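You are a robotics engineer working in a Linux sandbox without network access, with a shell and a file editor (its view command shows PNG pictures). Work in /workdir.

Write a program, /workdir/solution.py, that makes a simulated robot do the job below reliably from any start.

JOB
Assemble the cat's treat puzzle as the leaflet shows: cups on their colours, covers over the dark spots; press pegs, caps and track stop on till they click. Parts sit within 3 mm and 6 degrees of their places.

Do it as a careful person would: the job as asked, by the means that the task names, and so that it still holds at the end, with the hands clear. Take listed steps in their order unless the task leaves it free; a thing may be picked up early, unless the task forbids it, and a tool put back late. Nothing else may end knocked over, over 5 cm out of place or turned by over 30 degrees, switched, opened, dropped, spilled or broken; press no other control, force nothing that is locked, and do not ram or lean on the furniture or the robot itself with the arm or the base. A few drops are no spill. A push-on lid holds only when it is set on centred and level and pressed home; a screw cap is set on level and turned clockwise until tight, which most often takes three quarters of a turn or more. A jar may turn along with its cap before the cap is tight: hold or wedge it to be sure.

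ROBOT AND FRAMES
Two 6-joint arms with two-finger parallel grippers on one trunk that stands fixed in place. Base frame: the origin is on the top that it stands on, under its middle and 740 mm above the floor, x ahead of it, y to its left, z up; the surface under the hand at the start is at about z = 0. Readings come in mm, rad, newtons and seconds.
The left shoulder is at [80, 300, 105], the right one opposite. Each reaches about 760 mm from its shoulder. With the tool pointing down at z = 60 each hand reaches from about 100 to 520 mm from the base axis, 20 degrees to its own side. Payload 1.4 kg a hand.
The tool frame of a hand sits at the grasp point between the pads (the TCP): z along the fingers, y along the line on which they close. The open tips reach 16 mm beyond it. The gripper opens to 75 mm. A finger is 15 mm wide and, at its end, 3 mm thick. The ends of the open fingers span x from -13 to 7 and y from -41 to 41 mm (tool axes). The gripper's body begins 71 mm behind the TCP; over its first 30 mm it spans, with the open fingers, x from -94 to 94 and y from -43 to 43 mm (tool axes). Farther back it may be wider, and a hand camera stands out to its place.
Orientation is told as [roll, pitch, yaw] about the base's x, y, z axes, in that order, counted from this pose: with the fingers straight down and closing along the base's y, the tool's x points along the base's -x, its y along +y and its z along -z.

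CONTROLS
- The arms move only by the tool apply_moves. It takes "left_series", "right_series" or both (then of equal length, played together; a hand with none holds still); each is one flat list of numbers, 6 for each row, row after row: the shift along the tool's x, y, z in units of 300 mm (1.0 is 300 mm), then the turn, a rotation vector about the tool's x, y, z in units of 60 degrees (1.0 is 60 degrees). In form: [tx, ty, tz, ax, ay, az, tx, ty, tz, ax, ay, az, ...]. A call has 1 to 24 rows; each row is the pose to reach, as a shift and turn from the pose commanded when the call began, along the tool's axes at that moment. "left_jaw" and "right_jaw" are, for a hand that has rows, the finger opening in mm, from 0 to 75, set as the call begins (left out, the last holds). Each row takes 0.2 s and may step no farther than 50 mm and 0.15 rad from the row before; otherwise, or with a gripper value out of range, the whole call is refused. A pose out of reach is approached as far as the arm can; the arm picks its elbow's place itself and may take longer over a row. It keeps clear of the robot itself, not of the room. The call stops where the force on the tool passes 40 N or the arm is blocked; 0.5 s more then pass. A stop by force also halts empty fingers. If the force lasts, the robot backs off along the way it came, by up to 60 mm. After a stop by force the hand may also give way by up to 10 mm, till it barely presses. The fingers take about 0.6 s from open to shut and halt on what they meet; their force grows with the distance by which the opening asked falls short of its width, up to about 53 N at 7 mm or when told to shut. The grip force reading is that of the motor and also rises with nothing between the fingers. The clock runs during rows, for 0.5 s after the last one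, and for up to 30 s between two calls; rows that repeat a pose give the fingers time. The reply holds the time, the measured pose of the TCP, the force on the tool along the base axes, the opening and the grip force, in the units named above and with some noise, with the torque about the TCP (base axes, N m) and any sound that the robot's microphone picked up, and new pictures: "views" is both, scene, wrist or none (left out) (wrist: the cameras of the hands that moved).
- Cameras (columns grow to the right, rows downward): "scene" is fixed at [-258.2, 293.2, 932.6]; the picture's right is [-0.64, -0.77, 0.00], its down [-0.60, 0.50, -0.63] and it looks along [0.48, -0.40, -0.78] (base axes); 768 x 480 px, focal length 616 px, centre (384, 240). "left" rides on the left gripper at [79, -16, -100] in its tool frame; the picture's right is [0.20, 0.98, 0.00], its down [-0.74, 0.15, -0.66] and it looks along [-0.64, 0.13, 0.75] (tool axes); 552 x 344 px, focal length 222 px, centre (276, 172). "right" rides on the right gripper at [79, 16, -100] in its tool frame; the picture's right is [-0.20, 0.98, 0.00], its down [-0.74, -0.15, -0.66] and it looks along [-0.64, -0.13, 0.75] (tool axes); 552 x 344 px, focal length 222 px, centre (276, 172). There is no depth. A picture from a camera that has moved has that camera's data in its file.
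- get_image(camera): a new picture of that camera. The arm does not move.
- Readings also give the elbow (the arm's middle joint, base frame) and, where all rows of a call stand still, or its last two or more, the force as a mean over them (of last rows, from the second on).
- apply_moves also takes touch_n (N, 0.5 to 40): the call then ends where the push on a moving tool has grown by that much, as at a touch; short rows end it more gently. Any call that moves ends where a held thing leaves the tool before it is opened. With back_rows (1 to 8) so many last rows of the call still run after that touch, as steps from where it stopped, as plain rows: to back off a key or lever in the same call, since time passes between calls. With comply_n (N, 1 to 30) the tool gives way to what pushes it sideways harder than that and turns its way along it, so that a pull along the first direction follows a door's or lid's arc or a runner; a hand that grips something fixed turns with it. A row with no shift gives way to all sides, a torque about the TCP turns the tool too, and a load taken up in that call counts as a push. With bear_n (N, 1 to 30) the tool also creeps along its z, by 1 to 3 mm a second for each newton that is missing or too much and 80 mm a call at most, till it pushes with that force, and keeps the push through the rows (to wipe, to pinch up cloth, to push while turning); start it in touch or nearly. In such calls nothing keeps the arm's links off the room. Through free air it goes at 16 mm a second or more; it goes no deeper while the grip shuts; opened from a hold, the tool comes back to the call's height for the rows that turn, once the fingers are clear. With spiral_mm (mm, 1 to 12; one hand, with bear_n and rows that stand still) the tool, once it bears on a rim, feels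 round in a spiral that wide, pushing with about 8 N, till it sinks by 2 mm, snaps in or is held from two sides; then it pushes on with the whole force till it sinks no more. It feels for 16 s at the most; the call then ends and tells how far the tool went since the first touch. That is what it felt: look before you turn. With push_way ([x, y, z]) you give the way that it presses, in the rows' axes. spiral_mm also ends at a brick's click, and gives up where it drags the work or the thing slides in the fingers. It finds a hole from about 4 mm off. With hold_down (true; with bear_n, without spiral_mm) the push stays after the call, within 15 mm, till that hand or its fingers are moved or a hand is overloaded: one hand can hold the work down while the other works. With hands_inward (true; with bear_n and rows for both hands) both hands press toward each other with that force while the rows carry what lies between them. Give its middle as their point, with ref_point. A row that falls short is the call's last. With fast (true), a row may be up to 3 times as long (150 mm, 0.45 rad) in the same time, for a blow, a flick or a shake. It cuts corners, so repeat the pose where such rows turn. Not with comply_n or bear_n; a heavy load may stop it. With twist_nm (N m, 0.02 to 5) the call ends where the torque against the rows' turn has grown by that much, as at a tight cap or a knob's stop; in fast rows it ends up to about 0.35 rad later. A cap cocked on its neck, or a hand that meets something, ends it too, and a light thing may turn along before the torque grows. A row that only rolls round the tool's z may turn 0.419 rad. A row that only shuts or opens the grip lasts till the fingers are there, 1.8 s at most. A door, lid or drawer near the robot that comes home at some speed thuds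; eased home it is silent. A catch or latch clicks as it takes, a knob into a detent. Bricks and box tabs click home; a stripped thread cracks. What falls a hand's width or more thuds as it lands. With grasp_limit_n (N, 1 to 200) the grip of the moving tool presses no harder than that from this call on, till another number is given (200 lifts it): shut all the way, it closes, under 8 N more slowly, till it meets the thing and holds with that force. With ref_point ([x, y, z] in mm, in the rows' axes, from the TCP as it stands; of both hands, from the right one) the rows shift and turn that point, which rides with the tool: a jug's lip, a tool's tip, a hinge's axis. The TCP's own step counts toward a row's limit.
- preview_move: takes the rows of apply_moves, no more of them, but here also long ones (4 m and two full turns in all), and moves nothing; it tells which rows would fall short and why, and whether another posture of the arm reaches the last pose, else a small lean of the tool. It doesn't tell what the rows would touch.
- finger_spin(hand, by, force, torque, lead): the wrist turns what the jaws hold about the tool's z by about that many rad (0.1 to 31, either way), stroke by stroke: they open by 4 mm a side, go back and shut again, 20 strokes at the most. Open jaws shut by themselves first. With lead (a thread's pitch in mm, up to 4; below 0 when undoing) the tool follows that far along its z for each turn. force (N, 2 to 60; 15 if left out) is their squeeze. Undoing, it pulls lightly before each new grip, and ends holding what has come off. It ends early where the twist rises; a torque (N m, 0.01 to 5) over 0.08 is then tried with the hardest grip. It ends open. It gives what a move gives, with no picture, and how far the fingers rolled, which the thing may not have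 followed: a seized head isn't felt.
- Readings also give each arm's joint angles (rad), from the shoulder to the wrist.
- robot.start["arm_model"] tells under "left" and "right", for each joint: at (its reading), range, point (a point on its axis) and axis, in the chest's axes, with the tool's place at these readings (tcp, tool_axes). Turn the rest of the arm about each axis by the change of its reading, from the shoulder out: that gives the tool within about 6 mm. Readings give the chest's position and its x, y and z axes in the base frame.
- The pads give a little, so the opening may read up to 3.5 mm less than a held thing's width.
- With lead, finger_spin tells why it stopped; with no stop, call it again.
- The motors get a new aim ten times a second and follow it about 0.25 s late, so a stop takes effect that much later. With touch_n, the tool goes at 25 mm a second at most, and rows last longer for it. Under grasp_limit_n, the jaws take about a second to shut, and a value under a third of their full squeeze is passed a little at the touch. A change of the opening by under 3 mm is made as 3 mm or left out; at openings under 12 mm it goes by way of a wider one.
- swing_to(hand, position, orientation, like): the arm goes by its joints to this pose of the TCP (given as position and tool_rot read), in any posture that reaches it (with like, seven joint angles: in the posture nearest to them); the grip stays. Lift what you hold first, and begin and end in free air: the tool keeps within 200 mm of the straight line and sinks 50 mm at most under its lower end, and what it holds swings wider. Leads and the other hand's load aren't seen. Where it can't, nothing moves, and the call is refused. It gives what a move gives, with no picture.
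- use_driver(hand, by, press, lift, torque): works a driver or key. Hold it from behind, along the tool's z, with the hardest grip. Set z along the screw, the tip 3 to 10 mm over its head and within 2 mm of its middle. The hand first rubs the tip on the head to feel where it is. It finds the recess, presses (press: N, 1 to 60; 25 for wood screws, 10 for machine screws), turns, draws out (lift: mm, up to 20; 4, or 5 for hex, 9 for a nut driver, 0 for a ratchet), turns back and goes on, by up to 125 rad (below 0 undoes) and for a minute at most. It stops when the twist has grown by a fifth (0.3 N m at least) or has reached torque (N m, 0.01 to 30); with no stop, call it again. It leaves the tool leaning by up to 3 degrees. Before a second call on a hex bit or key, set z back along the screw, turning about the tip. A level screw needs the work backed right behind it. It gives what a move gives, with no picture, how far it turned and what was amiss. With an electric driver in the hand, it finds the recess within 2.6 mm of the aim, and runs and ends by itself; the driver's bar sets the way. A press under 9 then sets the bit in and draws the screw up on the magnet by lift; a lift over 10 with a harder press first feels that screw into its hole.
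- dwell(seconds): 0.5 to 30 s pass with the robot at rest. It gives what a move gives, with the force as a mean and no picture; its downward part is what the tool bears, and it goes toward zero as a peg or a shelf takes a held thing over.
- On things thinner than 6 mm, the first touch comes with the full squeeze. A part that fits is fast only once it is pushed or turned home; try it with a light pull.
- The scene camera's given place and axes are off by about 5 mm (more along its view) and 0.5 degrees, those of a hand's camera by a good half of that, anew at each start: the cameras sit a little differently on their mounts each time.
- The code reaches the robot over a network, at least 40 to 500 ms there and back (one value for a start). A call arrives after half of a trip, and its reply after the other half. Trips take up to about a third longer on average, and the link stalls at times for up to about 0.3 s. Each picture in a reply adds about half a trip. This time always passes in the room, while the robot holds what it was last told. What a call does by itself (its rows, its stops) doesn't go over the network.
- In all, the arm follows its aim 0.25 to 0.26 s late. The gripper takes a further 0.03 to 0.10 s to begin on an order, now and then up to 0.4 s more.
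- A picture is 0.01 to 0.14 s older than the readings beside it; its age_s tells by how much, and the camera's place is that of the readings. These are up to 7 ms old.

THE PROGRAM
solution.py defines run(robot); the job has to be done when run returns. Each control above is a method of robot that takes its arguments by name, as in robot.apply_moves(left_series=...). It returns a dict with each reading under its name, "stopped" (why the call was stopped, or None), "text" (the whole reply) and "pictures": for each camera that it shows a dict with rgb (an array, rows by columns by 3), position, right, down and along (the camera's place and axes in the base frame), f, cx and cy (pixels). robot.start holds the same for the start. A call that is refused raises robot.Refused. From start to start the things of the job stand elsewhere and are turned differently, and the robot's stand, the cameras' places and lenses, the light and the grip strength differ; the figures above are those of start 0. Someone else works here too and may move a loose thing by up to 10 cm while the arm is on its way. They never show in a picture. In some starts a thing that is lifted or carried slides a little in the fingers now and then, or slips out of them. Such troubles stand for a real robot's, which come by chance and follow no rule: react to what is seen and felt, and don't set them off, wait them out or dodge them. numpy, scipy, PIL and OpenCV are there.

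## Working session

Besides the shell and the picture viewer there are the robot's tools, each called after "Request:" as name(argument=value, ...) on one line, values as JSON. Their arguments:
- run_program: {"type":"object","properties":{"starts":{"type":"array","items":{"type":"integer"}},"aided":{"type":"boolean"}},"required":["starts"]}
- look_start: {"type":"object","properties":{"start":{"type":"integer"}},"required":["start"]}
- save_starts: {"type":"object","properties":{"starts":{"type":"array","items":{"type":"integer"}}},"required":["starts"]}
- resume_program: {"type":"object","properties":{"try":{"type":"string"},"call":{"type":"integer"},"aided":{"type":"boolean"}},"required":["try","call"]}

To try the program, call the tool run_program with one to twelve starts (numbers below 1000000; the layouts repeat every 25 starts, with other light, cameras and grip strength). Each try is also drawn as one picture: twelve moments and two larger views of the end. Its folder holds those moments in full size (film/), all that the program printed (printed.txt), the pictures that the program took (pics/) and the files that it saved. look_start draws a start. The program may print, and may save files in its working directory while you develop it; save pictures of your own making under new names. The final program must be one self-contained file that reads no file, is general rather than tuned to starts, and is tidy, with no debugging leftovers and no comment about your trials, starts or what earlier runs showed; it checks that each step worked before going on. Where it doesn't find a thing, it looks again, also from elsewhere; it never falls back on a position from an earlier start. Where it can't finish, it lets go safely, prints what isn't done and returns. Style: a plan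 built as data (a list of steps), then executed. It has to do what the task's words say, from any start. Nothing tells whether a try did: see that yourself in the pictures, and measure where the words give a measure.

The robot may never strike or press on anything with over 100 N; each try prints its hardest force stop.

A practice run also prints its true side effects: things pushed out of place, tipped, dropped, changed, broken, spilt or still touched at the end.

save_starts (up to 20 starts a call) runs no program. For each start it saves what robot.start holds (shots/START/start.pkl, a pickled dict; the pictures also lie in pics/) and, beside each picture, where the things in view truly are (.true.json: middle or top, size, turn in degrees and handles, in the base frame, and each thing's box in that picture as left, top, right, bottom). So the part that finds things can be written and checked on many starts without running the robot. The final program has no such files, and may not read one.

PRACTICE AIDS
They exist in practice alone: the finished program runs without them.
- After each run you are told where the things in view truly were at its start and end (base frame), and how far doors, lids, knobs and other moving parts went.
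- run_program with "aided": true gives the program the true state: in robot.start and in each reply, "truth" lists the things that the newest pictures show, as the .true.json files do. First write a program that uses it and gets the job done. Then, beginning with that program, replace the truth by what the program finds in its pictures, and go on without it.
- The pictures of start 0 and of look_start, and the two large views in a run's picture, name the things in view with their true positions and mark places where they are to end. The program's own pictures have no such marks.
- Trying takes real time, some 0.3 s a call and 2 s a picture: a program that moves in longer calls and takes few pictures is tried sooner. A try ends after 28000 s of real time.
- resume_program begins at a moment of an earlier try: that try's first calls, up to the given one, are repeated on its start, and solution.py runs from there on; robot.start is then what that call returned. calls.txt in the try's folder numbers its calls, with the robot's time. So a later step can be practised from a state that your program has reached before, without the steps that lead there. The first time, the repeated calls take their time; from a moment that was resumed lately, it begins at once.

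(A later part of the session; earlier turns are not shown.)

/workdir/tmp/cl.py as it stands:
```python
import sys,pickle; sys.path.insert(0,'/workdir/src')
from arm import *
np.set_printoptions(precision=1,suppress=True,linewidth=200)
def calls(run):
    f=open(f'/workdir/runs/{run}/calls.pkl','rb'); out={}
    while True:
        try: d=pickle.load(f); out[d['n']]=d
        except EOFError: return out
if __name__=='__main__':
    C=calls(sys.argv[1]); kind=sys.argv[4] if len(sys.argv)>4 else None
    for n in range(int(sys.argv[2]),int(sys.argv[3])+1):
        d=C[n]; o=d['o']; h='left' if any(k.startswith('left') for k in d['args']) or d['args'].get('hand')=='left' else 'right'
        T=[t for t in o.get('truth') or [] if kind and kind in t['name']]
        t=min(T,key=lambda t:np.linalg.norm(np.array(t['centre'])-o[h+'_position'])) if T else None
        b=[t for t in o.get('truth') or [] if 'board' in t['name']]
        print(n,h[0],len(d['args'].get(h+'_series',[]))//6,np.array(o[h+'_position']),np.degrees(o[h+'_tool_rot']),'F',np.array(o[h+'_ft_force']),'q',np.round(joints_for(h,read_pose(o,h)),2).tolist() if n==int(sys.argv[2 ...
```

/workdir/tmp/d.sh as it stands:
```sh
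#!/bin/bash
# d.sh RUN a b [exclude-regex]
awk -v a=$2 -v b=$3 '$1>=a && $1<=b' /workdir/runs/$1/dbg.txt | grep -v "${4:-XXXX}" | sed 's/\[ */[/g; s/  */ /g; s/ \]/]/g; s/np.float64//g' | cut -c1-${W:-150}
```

Request:
run_program(starts=[52,53,54,55,56,57])

```text
start 52: the program ran to its end; ended at 1425 s after 611 calls; force stops 0; side effects: none; picture: runs/031_start52/film.png
truly, at the start (base frame, mm): puzzle board middle [229.0, 298.0, 23.0], turned -91.0 degrees; red treat cup middle [88.0, 526.0, 22.0], turned -35.0 degrees; yellow treat cup middle [280.0, 805.0, 22.0], turned 69.0 degrees; green treat cup middle [335.0, 541.0, 22.0], turned 3.0 degrees; blue treat cup middle [138.0, 718.0, 22.0], turned 88.0 degrees; teal slider middle [173.0, -72.0, 16.0], turned -44.0 degrees; teal slider middle [391.0, 109.0, 16.0], turned -75.0 degrees; teal slider middle [411.0, -100.0, 16.0], turned 11.0 degrees; swivel cover middle [367.0, 616.0, 13.0], turned -172.0 degrees; swivel cover middle [432.0, 537.0, 13.0], turned -60.0 degrees; track stop middle [295.0, 10.0, 10.0], turned -59.0 degrees; pivot cap middle [287.0, 729.0, 9.0], turned -173.0 degrees; pivot cap middle [237.0, 689.0, 9.0], turned 18.0 degrees; orange peg middle [263.0, 76.0, 8.0], turned 49.0 degrees; orange peg middle [223.0, 20.0, 8.0], turned 46.0 degrees; orange peg middle [159.0, 46.0, 8.0], turned 53.0 degrees
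truly, at the end (base frame, mm): puzzle board middle [229.0, 298.0, 23.0], turned -91.0 degrees; red treat cup middle [295.0, 443.0, 38.0], turned -104.0 degrees; yellow treat cup middle [295.0, 383.0, 38.0], turned -58.0 degrees; green treat cup middle [293.0, 323.0, 38.0], turned -90.0 degrees; blue treat cup middle [293.0, 263.0, 38.0], turned -47.0 degrees; teal slider middle [166.0, 382.0, 46.0], turned -90.0 degrees; teal slider middle [167.0, 426.0, 46.0], turned -91.0 degrees; teal slider middle [166.0, 338.0, 46.0], turned 89.0 degrees; swivel cover middle [230.0, 325.0, 43.0], turned -91.0 degrees; swivel cover middle [231.0, 425.0, 43.0], turned -91.0 degrees; track stop middle [165.0, 288.0, 37.0], turned -104.0 degrees; pivot cap middle [230.0, 348.0, 48.0], turned 141.0 degrees; pivot cap middle [231.0, 448.0, 48.0], turned -58.0 degrees; orange peg middle [281.0, 211.0, 49.0], turned -15.0 degrees; orange peg middle [280.0, 138.0, 49.0], turned 95.0 degrees; orange peg middle [302.0, 175.0, 49.0], turned -159.0 degrees
slider 1: the part slipped out
the puzzle is assembled

start 53: the program ran to its end; ended at 1279 s after 610 calls; force stops 0; side effects: none; picture: runs/031_start53/film.png
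truly, at the start (base frame, mm): puzzle board middle [311.0, 198.0, 23.0], turned -91.0 degrees; red treat cup middle [635.0, 428.0, 22.0], turned 63.0 degrees; yellow treat cup middle [435.0, 611.0, 22.0], turned 20.0 degrees; green treat cup middle [300.0, 501.0, 22.0], turned -60.0 degrees; blue treat cup middle [457.0, 273.0, 22.0], turned -173.0 degrees; teal slider middle [483.0, 99.0, 16.0], turned 134.0 degrees; teal slider middle [411.0, -163.0, 16.0], turned -179.0 degrees; swivel cover middle [368.0, 720.0, 13.0], turned 89.0 degrees; swivel cover middle [146.0, 458.0, 13.0], turned -121.0 degrees; track stop middle [231.0, -270.0, 10.0], turned -68.0 degrees; pivot cap middle [352.0, 438.0, 9.0], turned -104.0 degrees; pivot cap middle [269.0, 561.0, 9.0], turned 64.0 degrees; orange peg middle [539.0, -141.0, 8.0], turned 24.0 degrees; orange peg middle [539.0, -236.0, 8.0], turned -156.0 degrees; orange peg middle [451.0, -73.0, 8.0], turned -133.0 degrees; orange peg middle [316.0, -268.0, 8.0], turned 173.0 degrees
truly, at the end (base frame, mm): puzzle board middle [311.0, 198.0, 23.0], turned -91.0 degrees; red treat cup middle [379.0, 344.0, 38.0], turned -75.0 degrees; yellow treat cup middle [376.0, 284.0, 38.0], turned -71.0 degrees; green treat cup middle [376.0, 223.0, 38.0], turned -150.0 degrees; blue treat cup middle [374.0, 164.0, 38.0], turned 18.0 degrees; teal slider middle [250.0, 327.0, 46.0], turned 89.0 degrees; teal slider middle [248.0, 238.0, 46.0], turned 89.0 degrees; teal slider middle [249.0, 283.0, 46.0], turned -91.0 degrees; swivel cover middle [311.0, 225.0, 43.0], turned -92.0 degrees; swivel cover middle [313.0, 325.0, 43.0], turned -92.0 degrees; track stop middle [247.0, 189.0, 37.0], turned -166.0 degrees; pivot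 cap middle [314.0, 348.0, 48.0], turned 164.0 degrees; pivot cap middle [312.0, 248.0, 48.0], turned -103.0 degrees; orange peg middle [363.0, 112.0, 49.0], turned 54.0 degrees; orange peg middle [320.0, 39.0, 49.0], turned -171.0 degrees; orange peg middle [383.0, 75.0, 49.0], turned -16.0 degrees
the puzzle is assembled

start 54: the program ran to its end; ended at 1193 s after 583 calls; force stops 0; side effects: none; picture: runs/031_start54/film.png
truly, at the start (base frame, mm): puzzle board middle [325.0, -150.0, 23.0], turned -90.0 degrees; red treat cup middle [294.0, 278.0, 22.0], turned -138.0 degrees; yellow treat cup middle [153.0, 109.0, 22.0], turned -93.0 degrees; green treat cup middle [120.0, -66.0, 22.0], turned 151.0 degrees; blue treat cup middle [308.0, 118.0, 22.0], turned -138.0 degrees; teal slider middle [407.0, -597.0, 16.0], turned -147.0 degrees; teal slider middle [317.0, -566.0, 16.0], turned -1.0 degrees; teal slider middle [354.0, -453.0, 16.0], turned 111.0 degrees; swivel cover middle [401.0, 216.0, 13.0], turned -179.0 degrees; swivel cover middle [453.0, 313.0, 13.0], turned 81.0 degrees; track stop middle [182.0, -302.0, 10.0], turned 100.0 degrees; pivot cap middle [389.0, 116.0, 9.0], turned 81.0 degrees; pivot cap middle [365.0, 273.0, 9.0], turned -47.0 degrees; orange peg middle [435.0, -459.0, 8.0], turned -5.0 degrees; orange peg middle [176.0, -442.0, 8.0], turned 69.0 degrees; orange peg middle [399.0, -370.0, 8.0], turned -34.0 degrees
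truly, at the end (base frame, mm): puzzle board middle [325.0, -150.0, 23.0], turned -90.0 degrees; red treat cup middle [389.0, -4.0, 38.0], turned 75.0 degrees; yellow treat cup middle [388.0, -64.0, 38.0], turned 12.0 degrees; blue treat cup middle [389.0, -185.0, 38.0], turned -108.0 degrees; teal slider middle [261.0, -113.0, 46.0], turned 90.0 degrees; teal slider middle [261.0, -67.0, 46.0], turned 90.0 degrees; teal slider middle [261.0, -23.0, 46.0], turned -90.0 degrees; swivel cover middle [325.0, -24.0, 43.0], turned -90.0 degrees; swivel cover middle [325.0, -124.0, 43.0], turned -90.0 degrees; track stop middle [261.0, -161.0, 37.0], turned -89.0 degrees; pivot cap middle [325.0, 0.0, 48.0], turned 123.0 degrees; pivot cap middle [325.0, -100.0, 48.0], turned -136.0 degrees; orange peg middle [378.0, -236.0, 49.0], turned 108.0 degrees; orange peg middle [315.0, -272.0, 49.0], turned 99.0 degrees; orange peg middle [378.0, -308.0, 49.0], turned 114.0 degrees; orange peg middle [357.0, -272.0, 49.0], turned 100.0 degrees
slider 1: the part is not where it was
the puzzle is assembled

start 55: the program ran to its end; ended at 1357 s after 637 calls; force stops 2, the hardest at 40 N; side effects: none; picture: runs/031_start55/film.png
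truly, at the start (base frame, mm): puzzle board middle [349.0, -5.0, 23.0], turned -89.0 degrees; red treat cup middle [232.0, 266.0, 22.0], turned -165.0 degrees; yellow treat cup middle [182.0, 39.0, 22.0], turned -58.0 degrees; green treat cup middle [276.0, 365.0, 22.0], turned 131.0 degrees; blue treat cup middle [326.0, 230.0, 22.0], turned -97.0 degrees; teal slider middle [165.0, -72.0, 16.0], turned 144.0 degrees; teal slider middle [173.0, -314.0, 16.0], turned -2.0 degrees; swivel cover middle [589.0, 209.0, 13.0], turned 173.0 degrees; swivel cover middle [448.0, 226.0, 13.0], turned -174.0 degrees; track stop middle [302.0, -532.0, 10.0], turned -20.0 degrees; pivot cap middle [405.0, 473.0, 9.0], turned -56.0 degrees; orange peg middle [71.0, -158.0, 8.0], turned 54.0 degrees; orange peg middle [312.0, -261.0, 8.0], turned 19.0 degrees; orange peg middle [372.0, -264.0, 8.0], turned -142.0 degrees; orange peg middle [201.0, -164.0, 8.0], turned 34.0 degrees; orange peg middle [310.0, -450.0, 8.0], turned -135.0 degrees
truly, at the end (base frame, mm): puzzle board middle [348.0, -3.0, 23.0], turned -90.0 degrees; red treat cup middle [412.0, 142.0, 38.0], turned 105.0 degrees; yellow treat cup middle [412.0, 82.0, 38.0], turned 16.0 degrees; green treat cup middle [412.0, 23.0, 38.0], turned -155.0 degrees; blue treat cup middle [411.0, -36.0, 38.0], turned -157.0 degrees; teal slider middle [283.0, 80.0, 46.0], turned -90.0 degrees; teal slider middle [284.0, 126.0, 46.0], turned 92.0 degrees; teal slider middle [284.0, 34.0, 46.0], turned 90.0 degrees; swivel cover middle [348.0, 24.0, 43.0], turned -90.0 degrees; swivel cover middle [348.0, 124.0, 43.0], turned -91.0 degrees; track stop middle [284.0, -13.0, 37.0], turned -73.0 degrees; pivot cap middle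 [348.0, 47.0, 48.0], turned -41.0 degrees; pivot cap middle [348.0, 147.0, 48.0], turned 143.0 degrees; orange peg middle [337.0, -125.0, 49.0], turned -43.0 degrees; orange peg middle [400.0, -89.0, 49.0], turned -49.0 degrees; orange peg middle [421.0, -125.0, 49.0], turned 114.0 degrees
slider 1: the hand did not get down to the part
peg 7: the part is not where it was
slider 2: the part is still off its place
the puzzle is assembled

start 56: the program ran to its end; ended at 1400 s after 650 calls; force stops 0; side effects: none; picture: runs/031_start56/film.png
truly, at the start (base frame, mm): puzzle board middle [332.0, -198.0, 23.0], turned -90.0 degrees; red treat cup middle [419.0, 170.0, 22.0], turned -52.0 degrees; yellow treat cup middle [499.0, 255.0, 22.0], turned 80.0 degrees; green treat cup middle [207.0, 199.0, 22.0], turned -156.0 degrees; blue treat cup middle [145.0, 80.0, 22.0], turned 29.0 degrees; teal slider middle [439.0, -498.0, 16.0], turned 100.0 degrees; teal slider middle [525.0, -645.0, 16.0], turned 180.0 degrees; swivel cover middle [314.0, 101.0, 13.0], turned -57.0 degrees; swivel cover middle [465.0, 76.0, 13.0], turned -50.0 degrees; track stop middle [484.0, -270.0, 10.0], turned -153.0 degrees; pivot cap middle [397.0, 50.0, 9.0], turned -78.0 degrees; pivot cap middle [290.0, 255.0, 9.0], turned 161.0 degrees; orange peg middle [243.0, -619.0, 8.0], turned -36.0 degrees; orange peg middle [479.0, -134.0, 8.0], turned -145.0 degrees; orange peg middle [130.0, -403.0, 8.0], turned 144.0 degrees; orange peg middle [472.0, -381.0, 8.0], turned -141.0 degrees
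truly, at the end (base frame, mm): puzzle board middle [332.0, -198.0, 23.0], turned -90.0 degrees; red treat cup middle [396.0, -52.0, 38.0], turned 66.0 degrees; yellow treat cup middle [397.0, -111.0, 38.0], turned 9.0 degrees; green treat cup middle [397.0, -170.0, 38.0], turned 160.0 degrees; blue treat cup middle [397.0, -230.0, 38.0], turned -62.0 degrees; teal slider middle [267.0, -71.0, 46.0], turned -89.0 degrees; teal slider middle [268.0, -115.0, 46.0], turned 90.0 degrees; teal slider middle [269.0, -160.0, 46.0], turned 90.0 degrees; swivel cover middle [331.0, -70.0, 43.0], turned -90.0 degrees; swivel cover middle [332.0, -170.0, 43.0], turned -89.0 degrees; track stop middle [268.0, -209.0, 37.0], turned -98.0 degrees; pivot cap middle [331.0, -48.0, 48.0], turned 71.0 degrees; pivot cap middle [332.0, -148.0, 48.0], turned 10.0 degrees; orange peg middle [344.0, -356.0, 49.0], turned 69.0 degrees; orange peg middle [365.0, -319.0, 49.0], turned 63.0 degrees; orange peg middle [344.0, -283.0, 49.0], turned -89.0 degrees
slider 3: the fingers did not close on the part
peg 2: the part slipped out
peg 5: the part slipped out
peg 5: the part slipped out
the puzzle is assembled

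start 57: the program ran to its end; ended at 1656 s after 670 calls; force stops 0; side effects: none; picture: runs/031_start57/film.png
truly, at the start (base frame, mm): puzzle board middle [237.0, -55.0, 23.0], turned 93.0 degrees; red treat cup middle [199.0, 471.0, 22.0], turned 47.0 degrees; yellow treat cup middle [378.0, 411.0, 22.0], turned 178.0 degrees; green treat cup middle [310.0, 257.0, 22.0], turned -122.0 degrees; blue treat cup middle [284.0, 343.0, 22.0], turned -37.0 degrees; teal slider middle [507.0, -441.0, 16.0], turned 53.0 degrees; teal slider middle [291.0, -321.0, 16.0], turned -114.0 degrees; teal slider middle [436.0, -398.0, 16.0], turned -106.0 degrees; swivel cover middle [491.0, 202.0, 13.0], turned -60.0 degrees; swivel cover middle [408.0, 317.0, 13.0], turned -93.0 degrees; track stop middle [186.0, -297.0, 10.0], turned -39.0 degrees; pivot cap middle [203.0, 332.0, 9.0], turned -16.0 degrees; pivot cap middle [204.0, 169.0, 9.0], turned -105.0 degrees; orange peg middle [494.0, -120.0, 8.0], turned -95.0 degrees; orange peg middle [362.0, -446.0, 8.0], turned 98.0 degrees; orange peg middle [359.0, -298.0, 8.0], turned 28.0 degrees
truly, at the end (base frame, mm): puzzle board middle [237.0, -55.0, 23.0], turned 93.0 degrees; red treat cup middle [181.0, -204.0, 38.0], turned -71.0 degrees; yellow treat cup middle [177.0, -143.0, 38.0], turned 60.0 degrees; green treat cup middle [175.0, -83.0, 38.0], turned 118.0 degrees; blue treat cup middle [172.0, -23.0, 38.0], turned -155.0 degrees; teal slider middle [304.0, -90.0, 46.0], turned 93.0 degrees; teal slider middle [308.0, -179.0, 46.0], turned -87.0 degrees; teal slider middle [305.0, -136.0, 46.0], turned -87.0 degrees; swivel cover middle [243.0, -182.0, 43.0], turned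 93.0 degrees; swivel cover middle [239.0, -82.0, 43.0], turned 92.0 degrees; track stop middle [301.0, -41.0, 37.0], turned 135.0 degrees; pivot cap middle [240.0, -105.0, 48.0], turned -60.0 degrees; pivot cap middle [244.0, -205.0, 48.0], turned -165.0 degrees; orange peg middle [158.0, 64.0, 49.0], turned -7.0 degrees; orange peg middle [222.0, 30.0, 49.0], turned -170.0 degrees; orange peg middle [219.0, 103.0, 49.0], turned 144.0 degrees
slider 3: the board is not in sight
track stop: the board is not in sight
cap 1: the board is not in sight
peg 5: the part slipped out
the puzzle is assembled
```

```bash
cd /workdir; cp solution.py solution_v5.py; ls runs/031_start57 runs/031_start57/film; cat tmp/fin.py
```

```text
runs/031_start57:
calls.txt
film
film.png
pics
printed.txt
solution.py

runs/031_start57/film:
00_0s.png
01_54s.png
02_106s.png
03_200s.png
04_281s.png
05_433s.png
06_576s.png
07_828s.png
08_972s.png
09_1205s.png
10_1416s.png
11_1656s.png
"fin.py RUN-prefix: last true errors of each goal (aided runs)"
from cl import *
from job import PLAN,Part,KIND_OF
import glob,re
for d in sorted(glob.glob('/workdir/runs/'+sys.argv[1]+'*')):
    run=d.split('/')[-1]; C=calls(run); B=None; last={}
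    for n,c in C.items():
        T=c['o'].get('truth') or []
        for t in T:
            if 'board' in t['name']: B=pose((*t['centre'][:2],30),rot(2,deg(t['yaw']))); by=t['yaw']
        for name,col,place,_,_ in PLAN:
            k=KIND_OF[col]; P=Part(k,col); g=np.add(place,(23*(k=='cover'),0,P.length/2))
            for t in T:
                if k in t['name'] and B is not None:
                    e=carry(inv(B),t['centre'])-g
                    if np.linalg.norm(e[:2])<15: last[name]=(e,(t['yaw']-by+90)%180-90 if not P.round else t['tilt'])
    out=[]
    for name,(e,a) in last.items():
        if np.linalg.norm(e[:2])>1.9 or abs(e[2])>1.2 or abs(a)>2.5: out.append(f'{name} {e} {a}')
    s=open(d+'/dbg.txt').read()
    print(run,len(last),'calls',len(C),'aimed',s.count('aimed'),'troubles',s.count('TROUBLE'),'|',' ; '.join(out))
```

View /workdir/runs/031_start57/film.png

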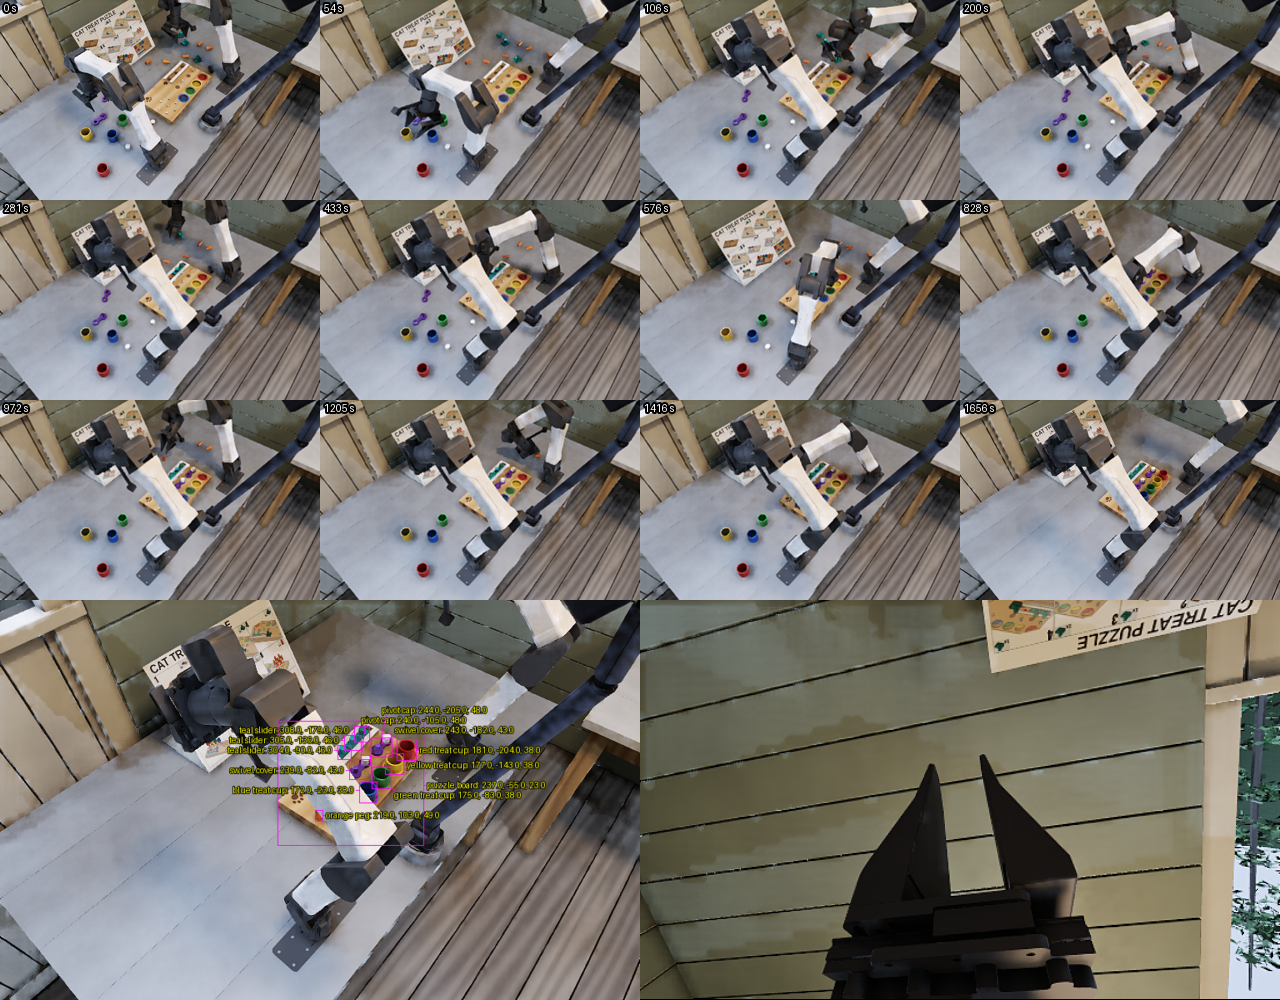

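```bash
cd /workdir/tmp; W=150 ./d.sh 030_start47 1255 1300 "sink\|aimed\|board " | tail -32; echo; W=150 ./d.sh 030_start47 343 400 "sink\|aimed\|board " | head -24
```

```text
1284 TROUBLE no clear way
1284 TROUBLE no clear way
1284 FAILED slider 2
1284 ===== slider 3 clock 2720 cpu 375
1284 TROUBLE no clear way
1284 TROUBLE no clear way
1284 TROUBLE no clear way
1284 TROUBLE no clear way
1284 TROUBLE no clear way
1286 TROUBLE no clear way
1287 FAILED slider 3
1287 ===== track stop clock 2736 cpu 380
1287 ===== cover 1 clock 2736 cpu 380
1290 held 25/106 [-0.1 -0. -0.1] [-0. -0. 0.] 
1290 DONE 92/106 c0.89 [0.1 -0.7 -0.1] true [-0.1 0.6 0.] t0 y-1
1290 ===== cover 2 clock 2743 cpu 382
1291 held 19/106 [-0. 0. 0.] [-0. -0. -0.] 
1291 DONE 96/102 c0.83 [-0.6 -0.1 0.] true [-0.7 0.2 0.] t0 y0
1291 ===== cap 1 clock 2746 cpu 383
1291 ===== cap 2 clock 2746 cpu 383
1291 ===== peg 1 clock 2746 cpu 383
1291 ===== peg 2 clock 2746 cpu 383
1291 ===== peg 3 clock 2746 cpu 383
1291 ===== peg 4 clock 2746 cpu 383
1291 ===== peg 5 clock 2746 cpu 383
1291 ===== peg 7 clock 2746 cpu 383
1291 ===== red cup clock 2746 cpu 383
1291 ===== yellow cup clock 2746 cpu 383
1291 ===== green cup clock 2746 cpu 383
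1292 held 0/106 [0. -0. -0.] [-0. 0. -0.] 
1296 down at None
1299 END clock 2766 cpu 387

343 INJECT cap 2 [-50. -0. 46.]
343 TROUBLE the part slipped out
345 search white [(array([275., 87., 41.]), (0.0)), (array([444., -217., 11.]), (0.0)), (array([443., -320., 11.]), (0.0))]
347 search white [(array([299., -19., 41.]), (0.54)), (array([275., 87., 41.]), (0.0)), (array([444., -217., 11.]), (0.0))]
348 search white [(array([301., -19., 41.]), (1.09)), (array([271., 92., 41.]), (0.0)), (array([444., -217., 11.]), (0.0))]
348 take left cost 1.8 lean 0 roll 0 open 36 [300.8 -18.5 41.5] 0
349 part ['35/52', '36/52', '40/41'] [-7.1 -1.4 11.1] axis 13 ('true', array([0.5, 0. , 0.1]), -73.0, 86)
349 take left cost 37.2 lean 15 roll 0 open 36 [304.9 -17.4 41.1] 1
351 part ['43/49', '41/49', '43/49'] [-0.2 -0.6 0.1] axis 11 ('true', array([0.3, -0.9, 0.1]), -73.0, 86)
353 grasp [0.4 0.5 -1.6] opening 20.7 21.3
354 held 20/21 [0.1 0. -0.1] [-0. 0. 0.] 
356 held 22/22 [-0.1 -0. -0.1] [0. 0. 0.] 
358 down at 0.0
360 take right cost 24.7 lean -45 roll 0 open 36 [176.7 -117.5 11.] 1
363 part ['31/56', '40/63', '48/50'] [-3.1 1.4 0.3] axis -166 ('true', array([-2. , 0.6, 0.3]), 93.0, 96)
363 end 18 ratio 1.25
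365 table at 0.3
368 grasp [-0.4 -1.3 1.] opening 21.1 20.8
369 held 22/23 [-0.6 0. -0.4] [-0. -0. -0.] 
370 held 23/23 [-0.1 0. -0.1] [0. -0. 0.] 
372 down at 2.8
374 take right cost 1.2 lean 0 roll 0 open 36 [301.8 -314.7 11.5] 0
375 part ['51/52', '51/52', '51/52'] [-1. -0.6 0.] axis -121 ('true', array([1.8, -1.3, 0.]), 19.0, 0)
375 end 18 ratio 1.01
```

```bash
cd /workdir/tmp; W=150 ./d.sh 030_start49 236 290 "sink\|aimed\|board " | head -40; cat ../src/arm.py | sed -n '150,356p'
```

```text
236 INJECT cover 1 [-118.9 -0. 41.7]
236 TROUBLE the part slipped out
238 search purple [(array([327., 119., 40.]), (1.0))]
238 take left cost 0.0 lean 0 roll 0 open 28 [326.8 119.2 40.2] 0
239 part ['106/107', '106/107', '106/107'] [-0.6 0.3 -0.3] axis -88 ('true', array([0.5, -0.5, -0.3]), -88.0, 0)
241 grasp [0.5 0.6 0.4] opening 12.5 51.4
242 held 91/102 [-0.3 0.1 0.1] [0. -0. 0.3] 
243 held 89/101 [-0. 0. 0.1] [0. -0. 0.1] 
245 held 92/101 [0. 0.1 0.1] [0.1 0. -0.1] 
249 held 95/100 [-0.1 0.1 0.1] [0.1 -0. -0.3] 
249 in [-0.3 -0.8 1.4] true [0. 0. 1.] t2 y0
252 DONE 104/106 c0.77 [0.1 -0.1 -0.1] true [0. 0. 0.] t0 y0
252 ===== cover 2 clock 676 cpu 114
252 take left cost 2.3 lean 0 roll 0 open 28 [111.8 548. 10.7] 0
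253 part ['57/101', '57/101', '57/101'] [0.1 0.6 0.2] axis -25 ('true', array([0.4, 4.5, 0.7]), 152.0, 0)
255 grasp [1.2 -1.6 -0.2] opening 0.0 34.9
256 TROUBLE the fingers did not close on the part
258 take left cost 2.9 lean 0 roll 0 open 28 [111.8 548.1 10.9] 0
259 part ['48/89', '49/89', '49/89'] [-2. -0.2 0.] axis -24 ('true', array([-1.5, 4.3, 0.7]), 152.0, 0)
261 grasp [1. -0.2 0.3] opening 0.0 39.5
262 TROUBLE the fingers did not close on the part
264 take left cost 2.9 lean 0 roll 0 open 28 [109.8 548. 10.9] 0
265 part ['49/92', '49/91', '49/92'] [1.2 0. -0.1] axis -24 ('true', array([-0.3, 4.3, 0.6]), 152.0, 0)
269 grasp [-1.1 -0.5 0.7] opening 0.0 39.4
270 TROUBLE the fingers did not close on the part
272 take left cost 2.3 lean 0 roll 0 open 28 [111. 547.9 10.8] 0
273 part ['57/97', '57/96', '57/97'] [1.1 -0.1 0.2] axis -24 ('true', array([0.8, 4.1, 0.9]), 152.0, 0)
275 grasp [-0.5 0. -0.2] opening 0.0 39.1
276 TROUBLE the fingers did not close on the part
278 take left cost 2.9 lean 0 roll 0 open 28 [112.1 547.8 11.1] 0
279 part ['45/87', '44/87', '45/87'] [-0.8 -0. -0.1] axis -24 ('true', array([-0. , 4.1, 0.8]), 152.0, 0)
281 grasp [-0.2 0.9 0.7] opening 0.0 39.2
282 TROUBLE the fingers did not close on the part
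284 take left cost 2.6 lean 0 roll 0 open 28 [111.3 547.8 11.] 0
285 part ['55/112', '58/113', '58/113'] [1. 0.7 0.1] axis -26 ('true', array([0.7, 4.3, 0.9]), 152.0, 0)
287 grasp [0.8 -0.1 -1.] opening 0.0 39.3
288 TROUBLE the fingers did not close on the part
290 FAILED cover 2
290 ===== cap 1 clock 773 cpu 145
290 take left cost 0.3 lean 0 roll 0 open 36 [399.3 299.8 11.5] 0
        return self.gauge.tool(self.hand, self.joints(x), x)

    def camera(self, x=None):
        return self.tool(x) @ self.gauge.mount(self.hand, x)


class Arm:
    """One arm, moved along paths of true joint angles; makes up for sag, friction and backlash."""

    def __init__(self, robot, hand, gauge):
        self.robot, self.hand, self.gauge = robot, hand, gauge
        self.read = joints_for(hand, read_pose(robot.start, hand))
        self.slack = np.zeros(6)
        self.aim = self.read + self.droop(self.read)
        self.lag = np.c_[np.zeros(6), STICTION]
        self.lag_cov = np.tile(np.diag([0.004, 0.002]) ** 2, (6, 1, 1))
        self.opening = self.jaw = robot.start[hand + "_opening"]
        self.reply, self.halted, self.synced = robot.start, False, False
        self.wrist_trail, self.clicks = np.array([0.004, 0.006]), 0

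    def droop(self, q):
        return droop_under(gravity(self.hand, q))

    @property
    def q(self):
        return self.stance().joints()

    @property
    def tool(self):
        return self.stance().tool()

    def stance(self):
        return Stance(self.gauge, self.hand, self.read.copy(), self.slack.copy())

    def centred(self):
        """The commands that leave every joint where it is, furthest from slipping either way."""
        return self.read + self.droop(self.read) + self.lag[:, 0]

    def sync(self):
        """Rows count from the last commanded pose, which is unknown at first and after a stop: command one outright."""
        aim = np.clip(self.centred(), JOINT_LOW + 0.008, JOINT_HIGH - 0.008)
        t = forward(self.hand, aim)
        try:
            reply = self.robot.swing_to(hand=self.hand, position=t[:3, 3].tolist(), like=self.reply[self.hand + "_joint angles"],
                                        orientation=Rotation.from_matrix(t[:3, :3] @ DOWN).as_euler("xyz").tolist())
        except self.robot.Refused:
            return
        self.take(reply, [aim], False)
        self.synced = not reply["stopped"]

    def commands(self, path):
        """Joint commands that drag the joints along a path of true angles."""
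        load = gravity(self.hand, path)
        centre, band = self.lag.T
        slack, at, trail = self.slack, self.q, self.aim - self.read - self.droop(self.read) - centre
        out = []
        for q, droop, weight in zip(path, self.droop(path), load):
            go = np.abs(q - at) > 0.0005
            slack, trail = np.where(go, np.sign(q - at), slack), np.where(go, np.sign(q - at) * band, trail)
            at = np.where(go, q, at)
            out.append(at - self.gauge.error(self.hand, weight, slack) + droop + centre + trail)
        return np.array(out)

    def send(self, aims, jaw=None, look=False, free=True, **options):
        """Play joint commands as rows, in as many calls as that takes; a stop ends it."""
        aims = self.short_steps(np.clip(aims, JOINT_LOW + 0.008, JOINT_HIGH - 0.008))
        self.jaw = self.jaw if jaw is None else float(np.clip(jaw, 0, 75))
        for first in range(0, len(aims), 24):
            batch = aims[first:first + 24]
            rows = [untwist(t) / np.repeat([300, np.pi / 3], 3) for t in inv(forward(self.hand, self.aim)) @ forward(self.hand, batch)]
            asked = {self.hand + "_series": np.ravel(rows).tolist(), **options}
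            if jaw is not None and first == 0:
                asked[self.hand + "_jaw"] = self.jaw
            if look and first + 24 >= len(aims):
                asked["views"] = "wrist"
            reply = self.robot.apply_moves(**asked)
            self.halted = bool(reply["stopped"]) or "out of reach" in reply["text"]
            self.take(reply, batch, free and not self.halted)
            if self.halted:
                self.aim, self.synced = self.centred(), False
                break

    def short_steps(self, aims):
        """The same commands with rows put in between where a step would be too long."""
        out = [self.aim]
        for aim in aims:
            step = untwist(inv(forward(self.hand, out[-1])) @ forward(self.hand, aim))
            count = int(max(np.linalg.norm(step[:3]) / 48, np.linalg.norm(step[3:]) / 0.144)) + 1
            out += list(np.linspace(out[-1], aim, count + 1)[1:])
        return np.array(out[1:])

    def take(self, reply, aims, free):
        """Follow the backlash through the rows, and learn how the joints trail their commands."""
        read = joints_for(self.hand, read_pose(reply, self.hand))
        self.clicks += "snap" in reply["text"] or "click" in reply["text"]
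        centre, band = self.lag.T
        at, heading, turned = self.read, np.zeros(6), np.zeros(6)
        pulled = aims - self.droop(aims) - centre if free else []
        for k, aim in enumerate(list(pulled) + [read]):
            now = np.clip(at, aim - band, aim + band) if k < len(pulled) else read
            if k < len(pulled):
                heading = np.where(np.abs(now - at) > 0.0003, np.sign(now - at), heading)
            if k != len(pulled) - 1:
                self.slack = np.clip(self.slack + (now - at) / PLAY, -1, 1)
                turned, at = turned + np.abs(now - at), now
        self.gauge.moved(self.hand, turned)
        self.lag_cov[:, 0, 0] += 0.0003 ** 2 + np.minimum(turned.max(), 0.5) * 0.002 ** 2
        trail = aims[-1] - read - self.droop(read)
        for j in np.flatnonzero(heading * self.synced):
            h = np.array([1, heading[j]])
            gain = self.lag_cov[j] @ h / (h @ self.lag_cov[j] @ h + (STICTION[j] / 3) ** 2)
            self.lag[j] += gain * np.clip(trail[j] - h @ self.lag[j], -0.02, 0.02)
            self.lag_cov[j] -= np.outer(gain, h @ self.lag_cov[j]) - np.diag([0, 0.0002 ** 2])
        self.lag[:, 1] = np.clip(self.lag[:, 1], STICTION / 3, STICTION * 2)
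        self.aim, self.read, self.reply, self.opening = aims[-1], read, reply, reply[self.hand + "_opening"]

    def paced(self, path, speed):
        """Rows along a dense path: `speed` mm a row at the most, easing in and out."""
        path = np.r_[[self.q], path]
        t = forward(self.hand, path)
        turns = Rotation.from_matrix(np.swapaxes(t[:-1, :3, :3], 1, 2) @ t[1:, :3, :3]).magnitude()
        steps = np.maximum(np.linalg.norm(np.diff(t[:, :3, 3], axis=0), axis=1), np.maximum(turns, np.abs(np.diff(path, axis=0)).max(1) * 0.6) * 320)
        along = np.r_[0, np.cumsum(steps + 1e-9)]
        count = int(along[-1] / speed + 1.6)
        pace = np.minimum(np.minimum(np.arange(count) + 1, 2 * (count - np.arange(count)) - 1), 3.0 if count > 2 else 1.5)
        pace[-1] = min(pace[-1], 1)
        marks = np.cumsum(pace) / pace.sum() * along[-1]
        return np.stack([np.interp(marks, along, column) for column in path.T], -1)

    def follow(self, path, speed=42, rest=0, **options):
        aims = self.commands(self.paced(path, speed))
        self.send(np.r_[aims, np.tile(aims[-1], (rest, 1))], **options)

    def line(self, target, start=None):
        """True joint angles along the straight way to a tool pose."""
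        start = self.tool if start is None else start
        turn = Rotation.from_matrix(start[:3, :3].T @ target[:3, :3]).as_rotvec()
        share = np.linspace(0, 1, int(np.linalg.norm(target[:3, 3] - start[:3, 3]) / 8 + np.linalg.norm(turn) * 20) + 2)[1:, None]
        return self.gauge.joints(self.hand, pose(start[:3, 3] + share * (target - start)[:3, 3], start[:3, :3] @ Rotation.from_rotvec(share * turn).as_matrix()))

    def stay(self, rows=1, **options):
        self.send(np.tile(self.centred(), (rows, 1)), free=False, **options)

    def miss(self, target, point):
        """How far a point that rides with the tool is from its place at the target pose, and the turn that is missing."""
        now = self.tool
        return np.r_[carry(target, point) - carry(now, point), Rotation.from_matrix(target[:3, :3] @ now[:3, :3].T).as_rotvec()]

    def nudge(self, target, point, rows=2, **options):
        """One short move that takes the point to its place at the target pose; the wrist rests if it can."""
        q, miss = self.q, self.miss(target, point)
        slope = jacobian(self.hand, q, point)
        step = np.linalg.solve(slope, miss)
        step[3:] *= np.abs(step[3:]) > 0.007
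        step[:3] = np.linalg.solve(slope[:3, :3], miss[:3] - slope[:3, 3:] @ step[3:])
        self.send(self.commands(q + step * np.minimum(np.arange(1, rows + 1) / max(rows - 1, 1), 1)[:, None]), **options)

    def settle(self, target, point, within=0.4, tries=4, **options):
        """Nudge the point until it is there; gives the distance that is left."""
        for _ in range(tries):
            miss = self.miss(target, point)
            if np.linalg.norm(miss[:3]) < within and np.linalg.norm(miss[3:]) < 0.015:
                break
            self.nudge(target, point, **options)
            if self.halted:
                break
        return np.linalg.norm(self.miss(target, point)[:3])

    def trim(self, point, place, within=0.4, tries=5):
        """With two wrist joints alone, shift a point of the tool till a dip would take it through `place`."""
        for _ in range(tries):
            slope, miss = jacobian(self.hand, self.q, point)[:3], place - carry(self.tool, point)
            step = np.linalg.solve(np.c_[slope[:, 3:5], slope @ self.downward(point)], miss)[:2]
            off = np.abs(step) * np.linalg.norm(slope[:, 3:5], axis=0) > within
            if not off.any():
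                break
            back, on = self.centred(), self.centred()
            back[3:5] += off * (step - 0.011 - self.lag[3:5, 1])
            on[3:5] += off * (step + self.wrist_trail)
            wanted = self.read[3:5] + step
            self.send([back, back, on], free=False)
            self.wrist_trail += 0.3 * off * np.clip(wanted - self.read[3:5], -0.006, 0.006)

    def downward(self, point):
        """The turns of the joints that lower a point of the tool by 1 mm: of the shoulder alone, if its lever is long."""
        slope = jacobian(self.hand, self.q, point)
        return np.eye(6)[1] / -slope[2, 1] if slope[2, 1] < -230 else np.linalg.solve(slope, -np.eye(6)[2]) * (0, 1, 1, 1, 0, 0)

    def dip(self, point, by):
        """Lower a point of the tool with as few joints as may be; a negative amount raises it."""
        turn = self.downward(point) * by
        moving = np.abs(turn) > 0.002
        self.send(self.centred() + np.sign(turn) * moving * self.lag[:, 1] + turn * np.array([[0.25], [0.65], [1]]), free=False)

    def give(self, point):
        """How far the commands must lead the joints for each newton that a point of the tool presses down with."""
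        return -jacobian(self.hand, self.q, point)[2] / STIFFNESS

    def stir(self, point, reach, push=0):
        """Circle a point of the tool with the wrist, out to `reach` mm, under the load that it bears; then bear down, and ease off."""
        lever = np.linalg.norm(jacobian(self.hand, self.q, point)[:3, 3:5], axis=0)
        radii = np.r_[np.linspace(1.5, reach, 15), [2.0] * (6 if push else 0)][:, None]
        angles = np.arange(len(radii)) * 1.2
        aims = np.tile(self.aim, (len(radii) + 2, 1))
        aims[:-2, 3:5] += np.c_[np.cos(angles), np.sin(angles)] * (radii / lever + self.lag[3:5, 1])
        aims[15:-2] += self.give(point) * push * np.minimum(np.arange(1, len(radii) - 14) / 3, 1)[:, None]
        self.send(aims, free=False)
```

```bash
cd /workdir/tmp; X="sink\|aimed\|board \|held\|press\|grasp\|down at\|table at"; W=140 ./d.sh 030_start48 233 300 "$X" | uniq -f1 | head -14; echo; W=140 ./d.sh 030_start48 542 676 "$X"| uniq -f1 | head -16; echo;  W=140 ./d.sh 030_start51 280 383 "$X"| uniq -f1 | grep -v search | head -14; echo; W=140 ./d.sh 030_start51 727 777 "$X"| uniq -f1 | head -12; echo;  W=140 ./d.sh 030_start47 522 778 "$X"| uniq -f1 | grep -v search | head -30
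```

```text
233 INJECT cap 1 [-150. -0. 46.9]
233 TROUBLE the part slipped out
235 search white []
238 search white [(array([480., -277., 41.]), (0.0))]
240 search white [(array([523., -175., 6.]), (0.04)), (array([480., -277., 41.]), (0.0)), (array([-40., -100., 11.]), (0.0))]
246 search white [(array([303., 494., 11.]), (0.61)), (array([523., -175., 6.]), (0.04)), (array([238., 385., 11.]), (0.02))]
252 search white [(array([303., 494., 11.]), (0.61)), (array([276., -664., 11.]), (0.08)), (array([523., -175., 6.]), (0.04))]
257 TROUBLE there is no way to take the part
259 take right cost 2.3 lean 0 roll 0 open 36 [240.7 124. 11.5] 0
263 part ['50/51', '50/51'] [-3.1 0.7 0.] axis 1 ('true', array([-4.4, -0.3, 0.]), 153.0, 0)
273 TROUBLE the part has shifted in the fingers

542 INJECT peg 2 [158.4 53. 49.]
542 TROUBLE the part slipped out
544 search orange [(array([411., -386., 38.]), (0.0)), (array([433., -445., 38.]), (0.0))]
545 search orange [(array([411., -386., 38.]), (0.0)), (array([433., -445., 38.]), (0.0)), (array([367., -269., 38.]), (0.0))]
548 search orange [(array([313., -434., 53.]), (0.7)), (array([411., -386., 38.]), (0.0)), (array([433., -445., 38.]), (0.0))]
548 take right cost 1.7 lean 0 roll 0 open 31 [312.6 -433.8 53.2] 0
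549 part ['17/43', '17/43', '17/43'] [-0.3 -0.1 0.] axis -5 ('true', array([162.3, -145.9, 40.5]), 65.0, 94)
549 TROUBLE the part is not where it was
551 search orange [(array([448., -444., 38.]), (1.0)), (array([310., -285., 38.]), (0.0)), (array([310., -440., 38.]), (0.0))]
551 take right cost 59.7 lean -4 roll -7 open 31 [448.3 -443.6 38.4] 1
552 part ['15/46', '17/55', '12/55', '11/56', '41/58'] [-14.8 12.3 0.] axis -124 ('true', array([27.1, -30.9, -10.2]), 99.0, 0)
552 take right cost 23.3 lean -53 roll 0 open 31 [442.4 -442.8 38.4] 1
553 part ['12/43', '12/54', '17/47', '8/55', '17/47'] [-16.4 -21.3 0.2] axis 63 ('true', array([29.6, -20.6, -10.]), 99.0, 0)
553 TROUBLE the part is not where it was
555 search orange [(array([448., -427., 38.]), (0.03))]
557 search orange [(array([448., -427., 38.]), (0.03)), (array([452., -147., 38.]), (0.0)), (array([450., -202., 38.]), (0.0))]

280 INJECT cover 2 [-25.8 8.4 52.7]
280 TROUBLE the part slipped out
284 take left cost 1.3 lean 0 roll 0 open 28 [327.1 30.7 40.3] 0
285 part ['29/107', '19/119', '75/107'] [-3.3 7. 26.] axis 86 ('true', array([-3.4, -0.8, -10.9]), -89.0, 19)
285 take left cost 52.9 lean 0 roll 0 open 28 [332.2 38.3 45.9] 2
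287 part ['33/78', '31/78', '44/80'] [-3. -1.1 0.] axis 85 ('true', array([-6. , -1.9, -10.9]), -89.0, 19)
287 TROUBLE the part is not where it was
296 take left cost 2.3 lean 0 roll 0 open 28 [331. 27.7 40.2] 0
297 part ['60/108', '22/118', '75/106'] [-7.6 12.2 26.] axis 89 ('true', array([-5.2, 1.4, -11.]), -89.0, 19)
297 take right cost 44.8 lean -45 roll 0 open 28 [329.9 40.4 45.8] 2
300 part ['37/118', '35/121', '37/118'] [-4. 0.4 0.4] axis 91 ('true', array([-9.8, 1.8, -10.6]), -89.0, 19)
300 TROUBLE the part is not where it was
305 take right cost 53.6 lean 0 roll 0 open 28 [333.6 20.9 45.8] 2
307 part ['67/129', '68/129', '68/129'] [-1. 1.2 -0.2] axis -88 ('true', array([-2.7, -0.9, -11.1]), -89.0, 19)

727 INJECT peg 6 [158.3 1.7 70.6]
727 TROUBLE the part slipped out
729 search orange [(array([289., -146., 38.]), (0.0))]
730 search orange [(array([285., -149., 38.]), (0.72)), (array([354., -13., 38.]), (0.0)), (array([267., -16., 38.]), (0.0))]
730 take right cost 21.1 lean 37 roll 0 open 31 [285.1 -148.5 38.4] 1
732 part ['25/53', '18/53', '18/49', '9/32', '48/53'] [-0.2 2.9 0.] axis 169 ('true', array([-72.7, -56.8, 0.7]), -168.0, 94)
742 take right cost 2.0 lean 0 roll 0 open 31 [344.7 -301.7 23.2] 0
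743 part ['44/45', '44/45', '44/45'] [-2.9 1.3 -0.1] axis -16 ('true', array([-57.2, -178.4, -30.6]), -71.0, 0)
754 in [0.7 0.3 3.8] true [-31. 47. -10.5] t94
756 !! right joints allow a turn about the tool's z of: [3.84, -0.349] / heard: snap / stops so far: 1, the hardest at 40 N
759 DONE 33/44 c0.92 [-0.4 1.1 -0.] true [-31. 47. -10.5] t94
759 ===== peg 7 clock 1979 cpu 349

522 INJECT peg 3 [38.3 83.1 54.8]
522 TROUBLE the part slipped out
526 take left cost 35.5 lean 0 roll 0 open 31 [280.1 78.1 38.3] 1
527 part ['43/58', '37/55', '28/56', '25/56', '43/58'] [-5.8 -5.6 -0.1] axis 12 ('true', array([181.8, 110. , 30.6]), -107.0, 94)
534 TROUBLE the fingers did not close on the part
536 take left cost 36.2 lean 15 roll 0 open 31 [274.4 72. 38.3] 1
538 part ['45/55', '34/54', '38/54', '34/54', '45/55'] [12. 4.5 -0.1] axis 11 ('true', array([193.8, 114.2, 30.5]), -107.0, 94)
545 TROUBLE the fingers did not close on the part
547 take right cost 38.0 lean 15 roll 0 open 31 [179.9 -325.4 8.4] 1
550 part ['50/52', '50/52', '32/51', '20/52'] [0.3 -0.2 -0.] axis 146 ('true', array([-297.7, 19.9, 0.7]), -43.0, 94)
560 take right cost 21.3 lean 37 roll 0 open 31 [201.2 -358.5 8.4] 1
562 part ['50/51', '50/51', '31/51', '33/51'] [-1.9 -3.2 -0.] axis -88 ('true', array([-282.2, -9. , 0.7]), -43.0, 94)
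575 take left cost 3.5 lean 0 roll 0 open 31 [180.8 -134.1 23.2] 0
579 part ['39/43', '40/43'] [0.1 -2.7 -0.1] axis 94 ('true', array([92.9, -97.9, 10.4]), -107.0, 94)
587 in [0.2 0.1 3.8] true [-143.9 200. -40.5] t94
590 !! left joints allow a turn about the tool's z of: [0.698, -3.491] / head pan, tilt: [0.18, 1.004] / heard: snap
593 DONE 42/44 c0.91 [0.1 -0.1 -0.] true [-143.9 200. -40.5] t94
593 ===== peg 4 clock 1305 cpu 196
593 take right cost 24.7 lean -45 roll 0 open 31 [513.4 -269.5 8.4] 1
596 part ['49/54', '49/54', '25/51', '27/51'] [-5.7 -0.6 -0.5] axis -169 ('true', array([-1.6, 0.7, 0.2]), -169.0, 94)
608 take left cost 3.5 lean 0 roll 0 open 31 [181.4 -134.5 23.2] 0
611 part ['44/44', '43/44'] [-2.6 -3.6 -0.1] axis -57 ('true', array([-1.1, -1.1, -0.6]), -55.0, 0)
628 in [0.3 0.3 3.3] true [0.3 -1. 3.5] t2
630 !! left joints allow a turn about the tool's z of: [1.745, -2.443] / head pan, tilt: [0.18, 1.004] / heard: snap
633 DONE 42/43 c0.95 [-0.3 -0.4 0.] true [0.3 -1. 0.5] t2
633 ===== peg 5 clock 1384 cpu 203
633 take right cost 37.3 lean -15 roll 0 open 31 [486.4 -350.5 8.3] 1
636 part ['53/53', '53/53', '31/56', '31/57'] [0.4 -2.1 -0.1] axis -43 ('true', array([1. , -1.7, 0.5]), -43.0, 94)
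648 take right cost 21.3 lean 37 roll 0 open 31 [439.8 -378.5 8.4] 1
649 part ['51/51', '51/51', '31/51', '31/51'] [-2.2 0.5 -0.] axis -103 ('true', array([1.5, -0.6, 0.7]), -171.0, 94)
```

```bash
cd /workdir/tmp; ls ../runs/030_start45/k | awk -F_ '$1>324 && $1<345' | head -3; ls ../runs/030_start51/k | awk -F_ '$1>428 && $1<445' | head -3; ls ../runs/030_start51/k | awk -F_ '$1>759 && $1<778' | head -3; G=0.8 python v.py 030_start48 4 75 1.6 o549 o552 030_start51 o285 o297 030_start47 o527 o538 030_start46 o202 030_start49 o253
```

```text
0329_part.pkl
0330_part.pkl
```

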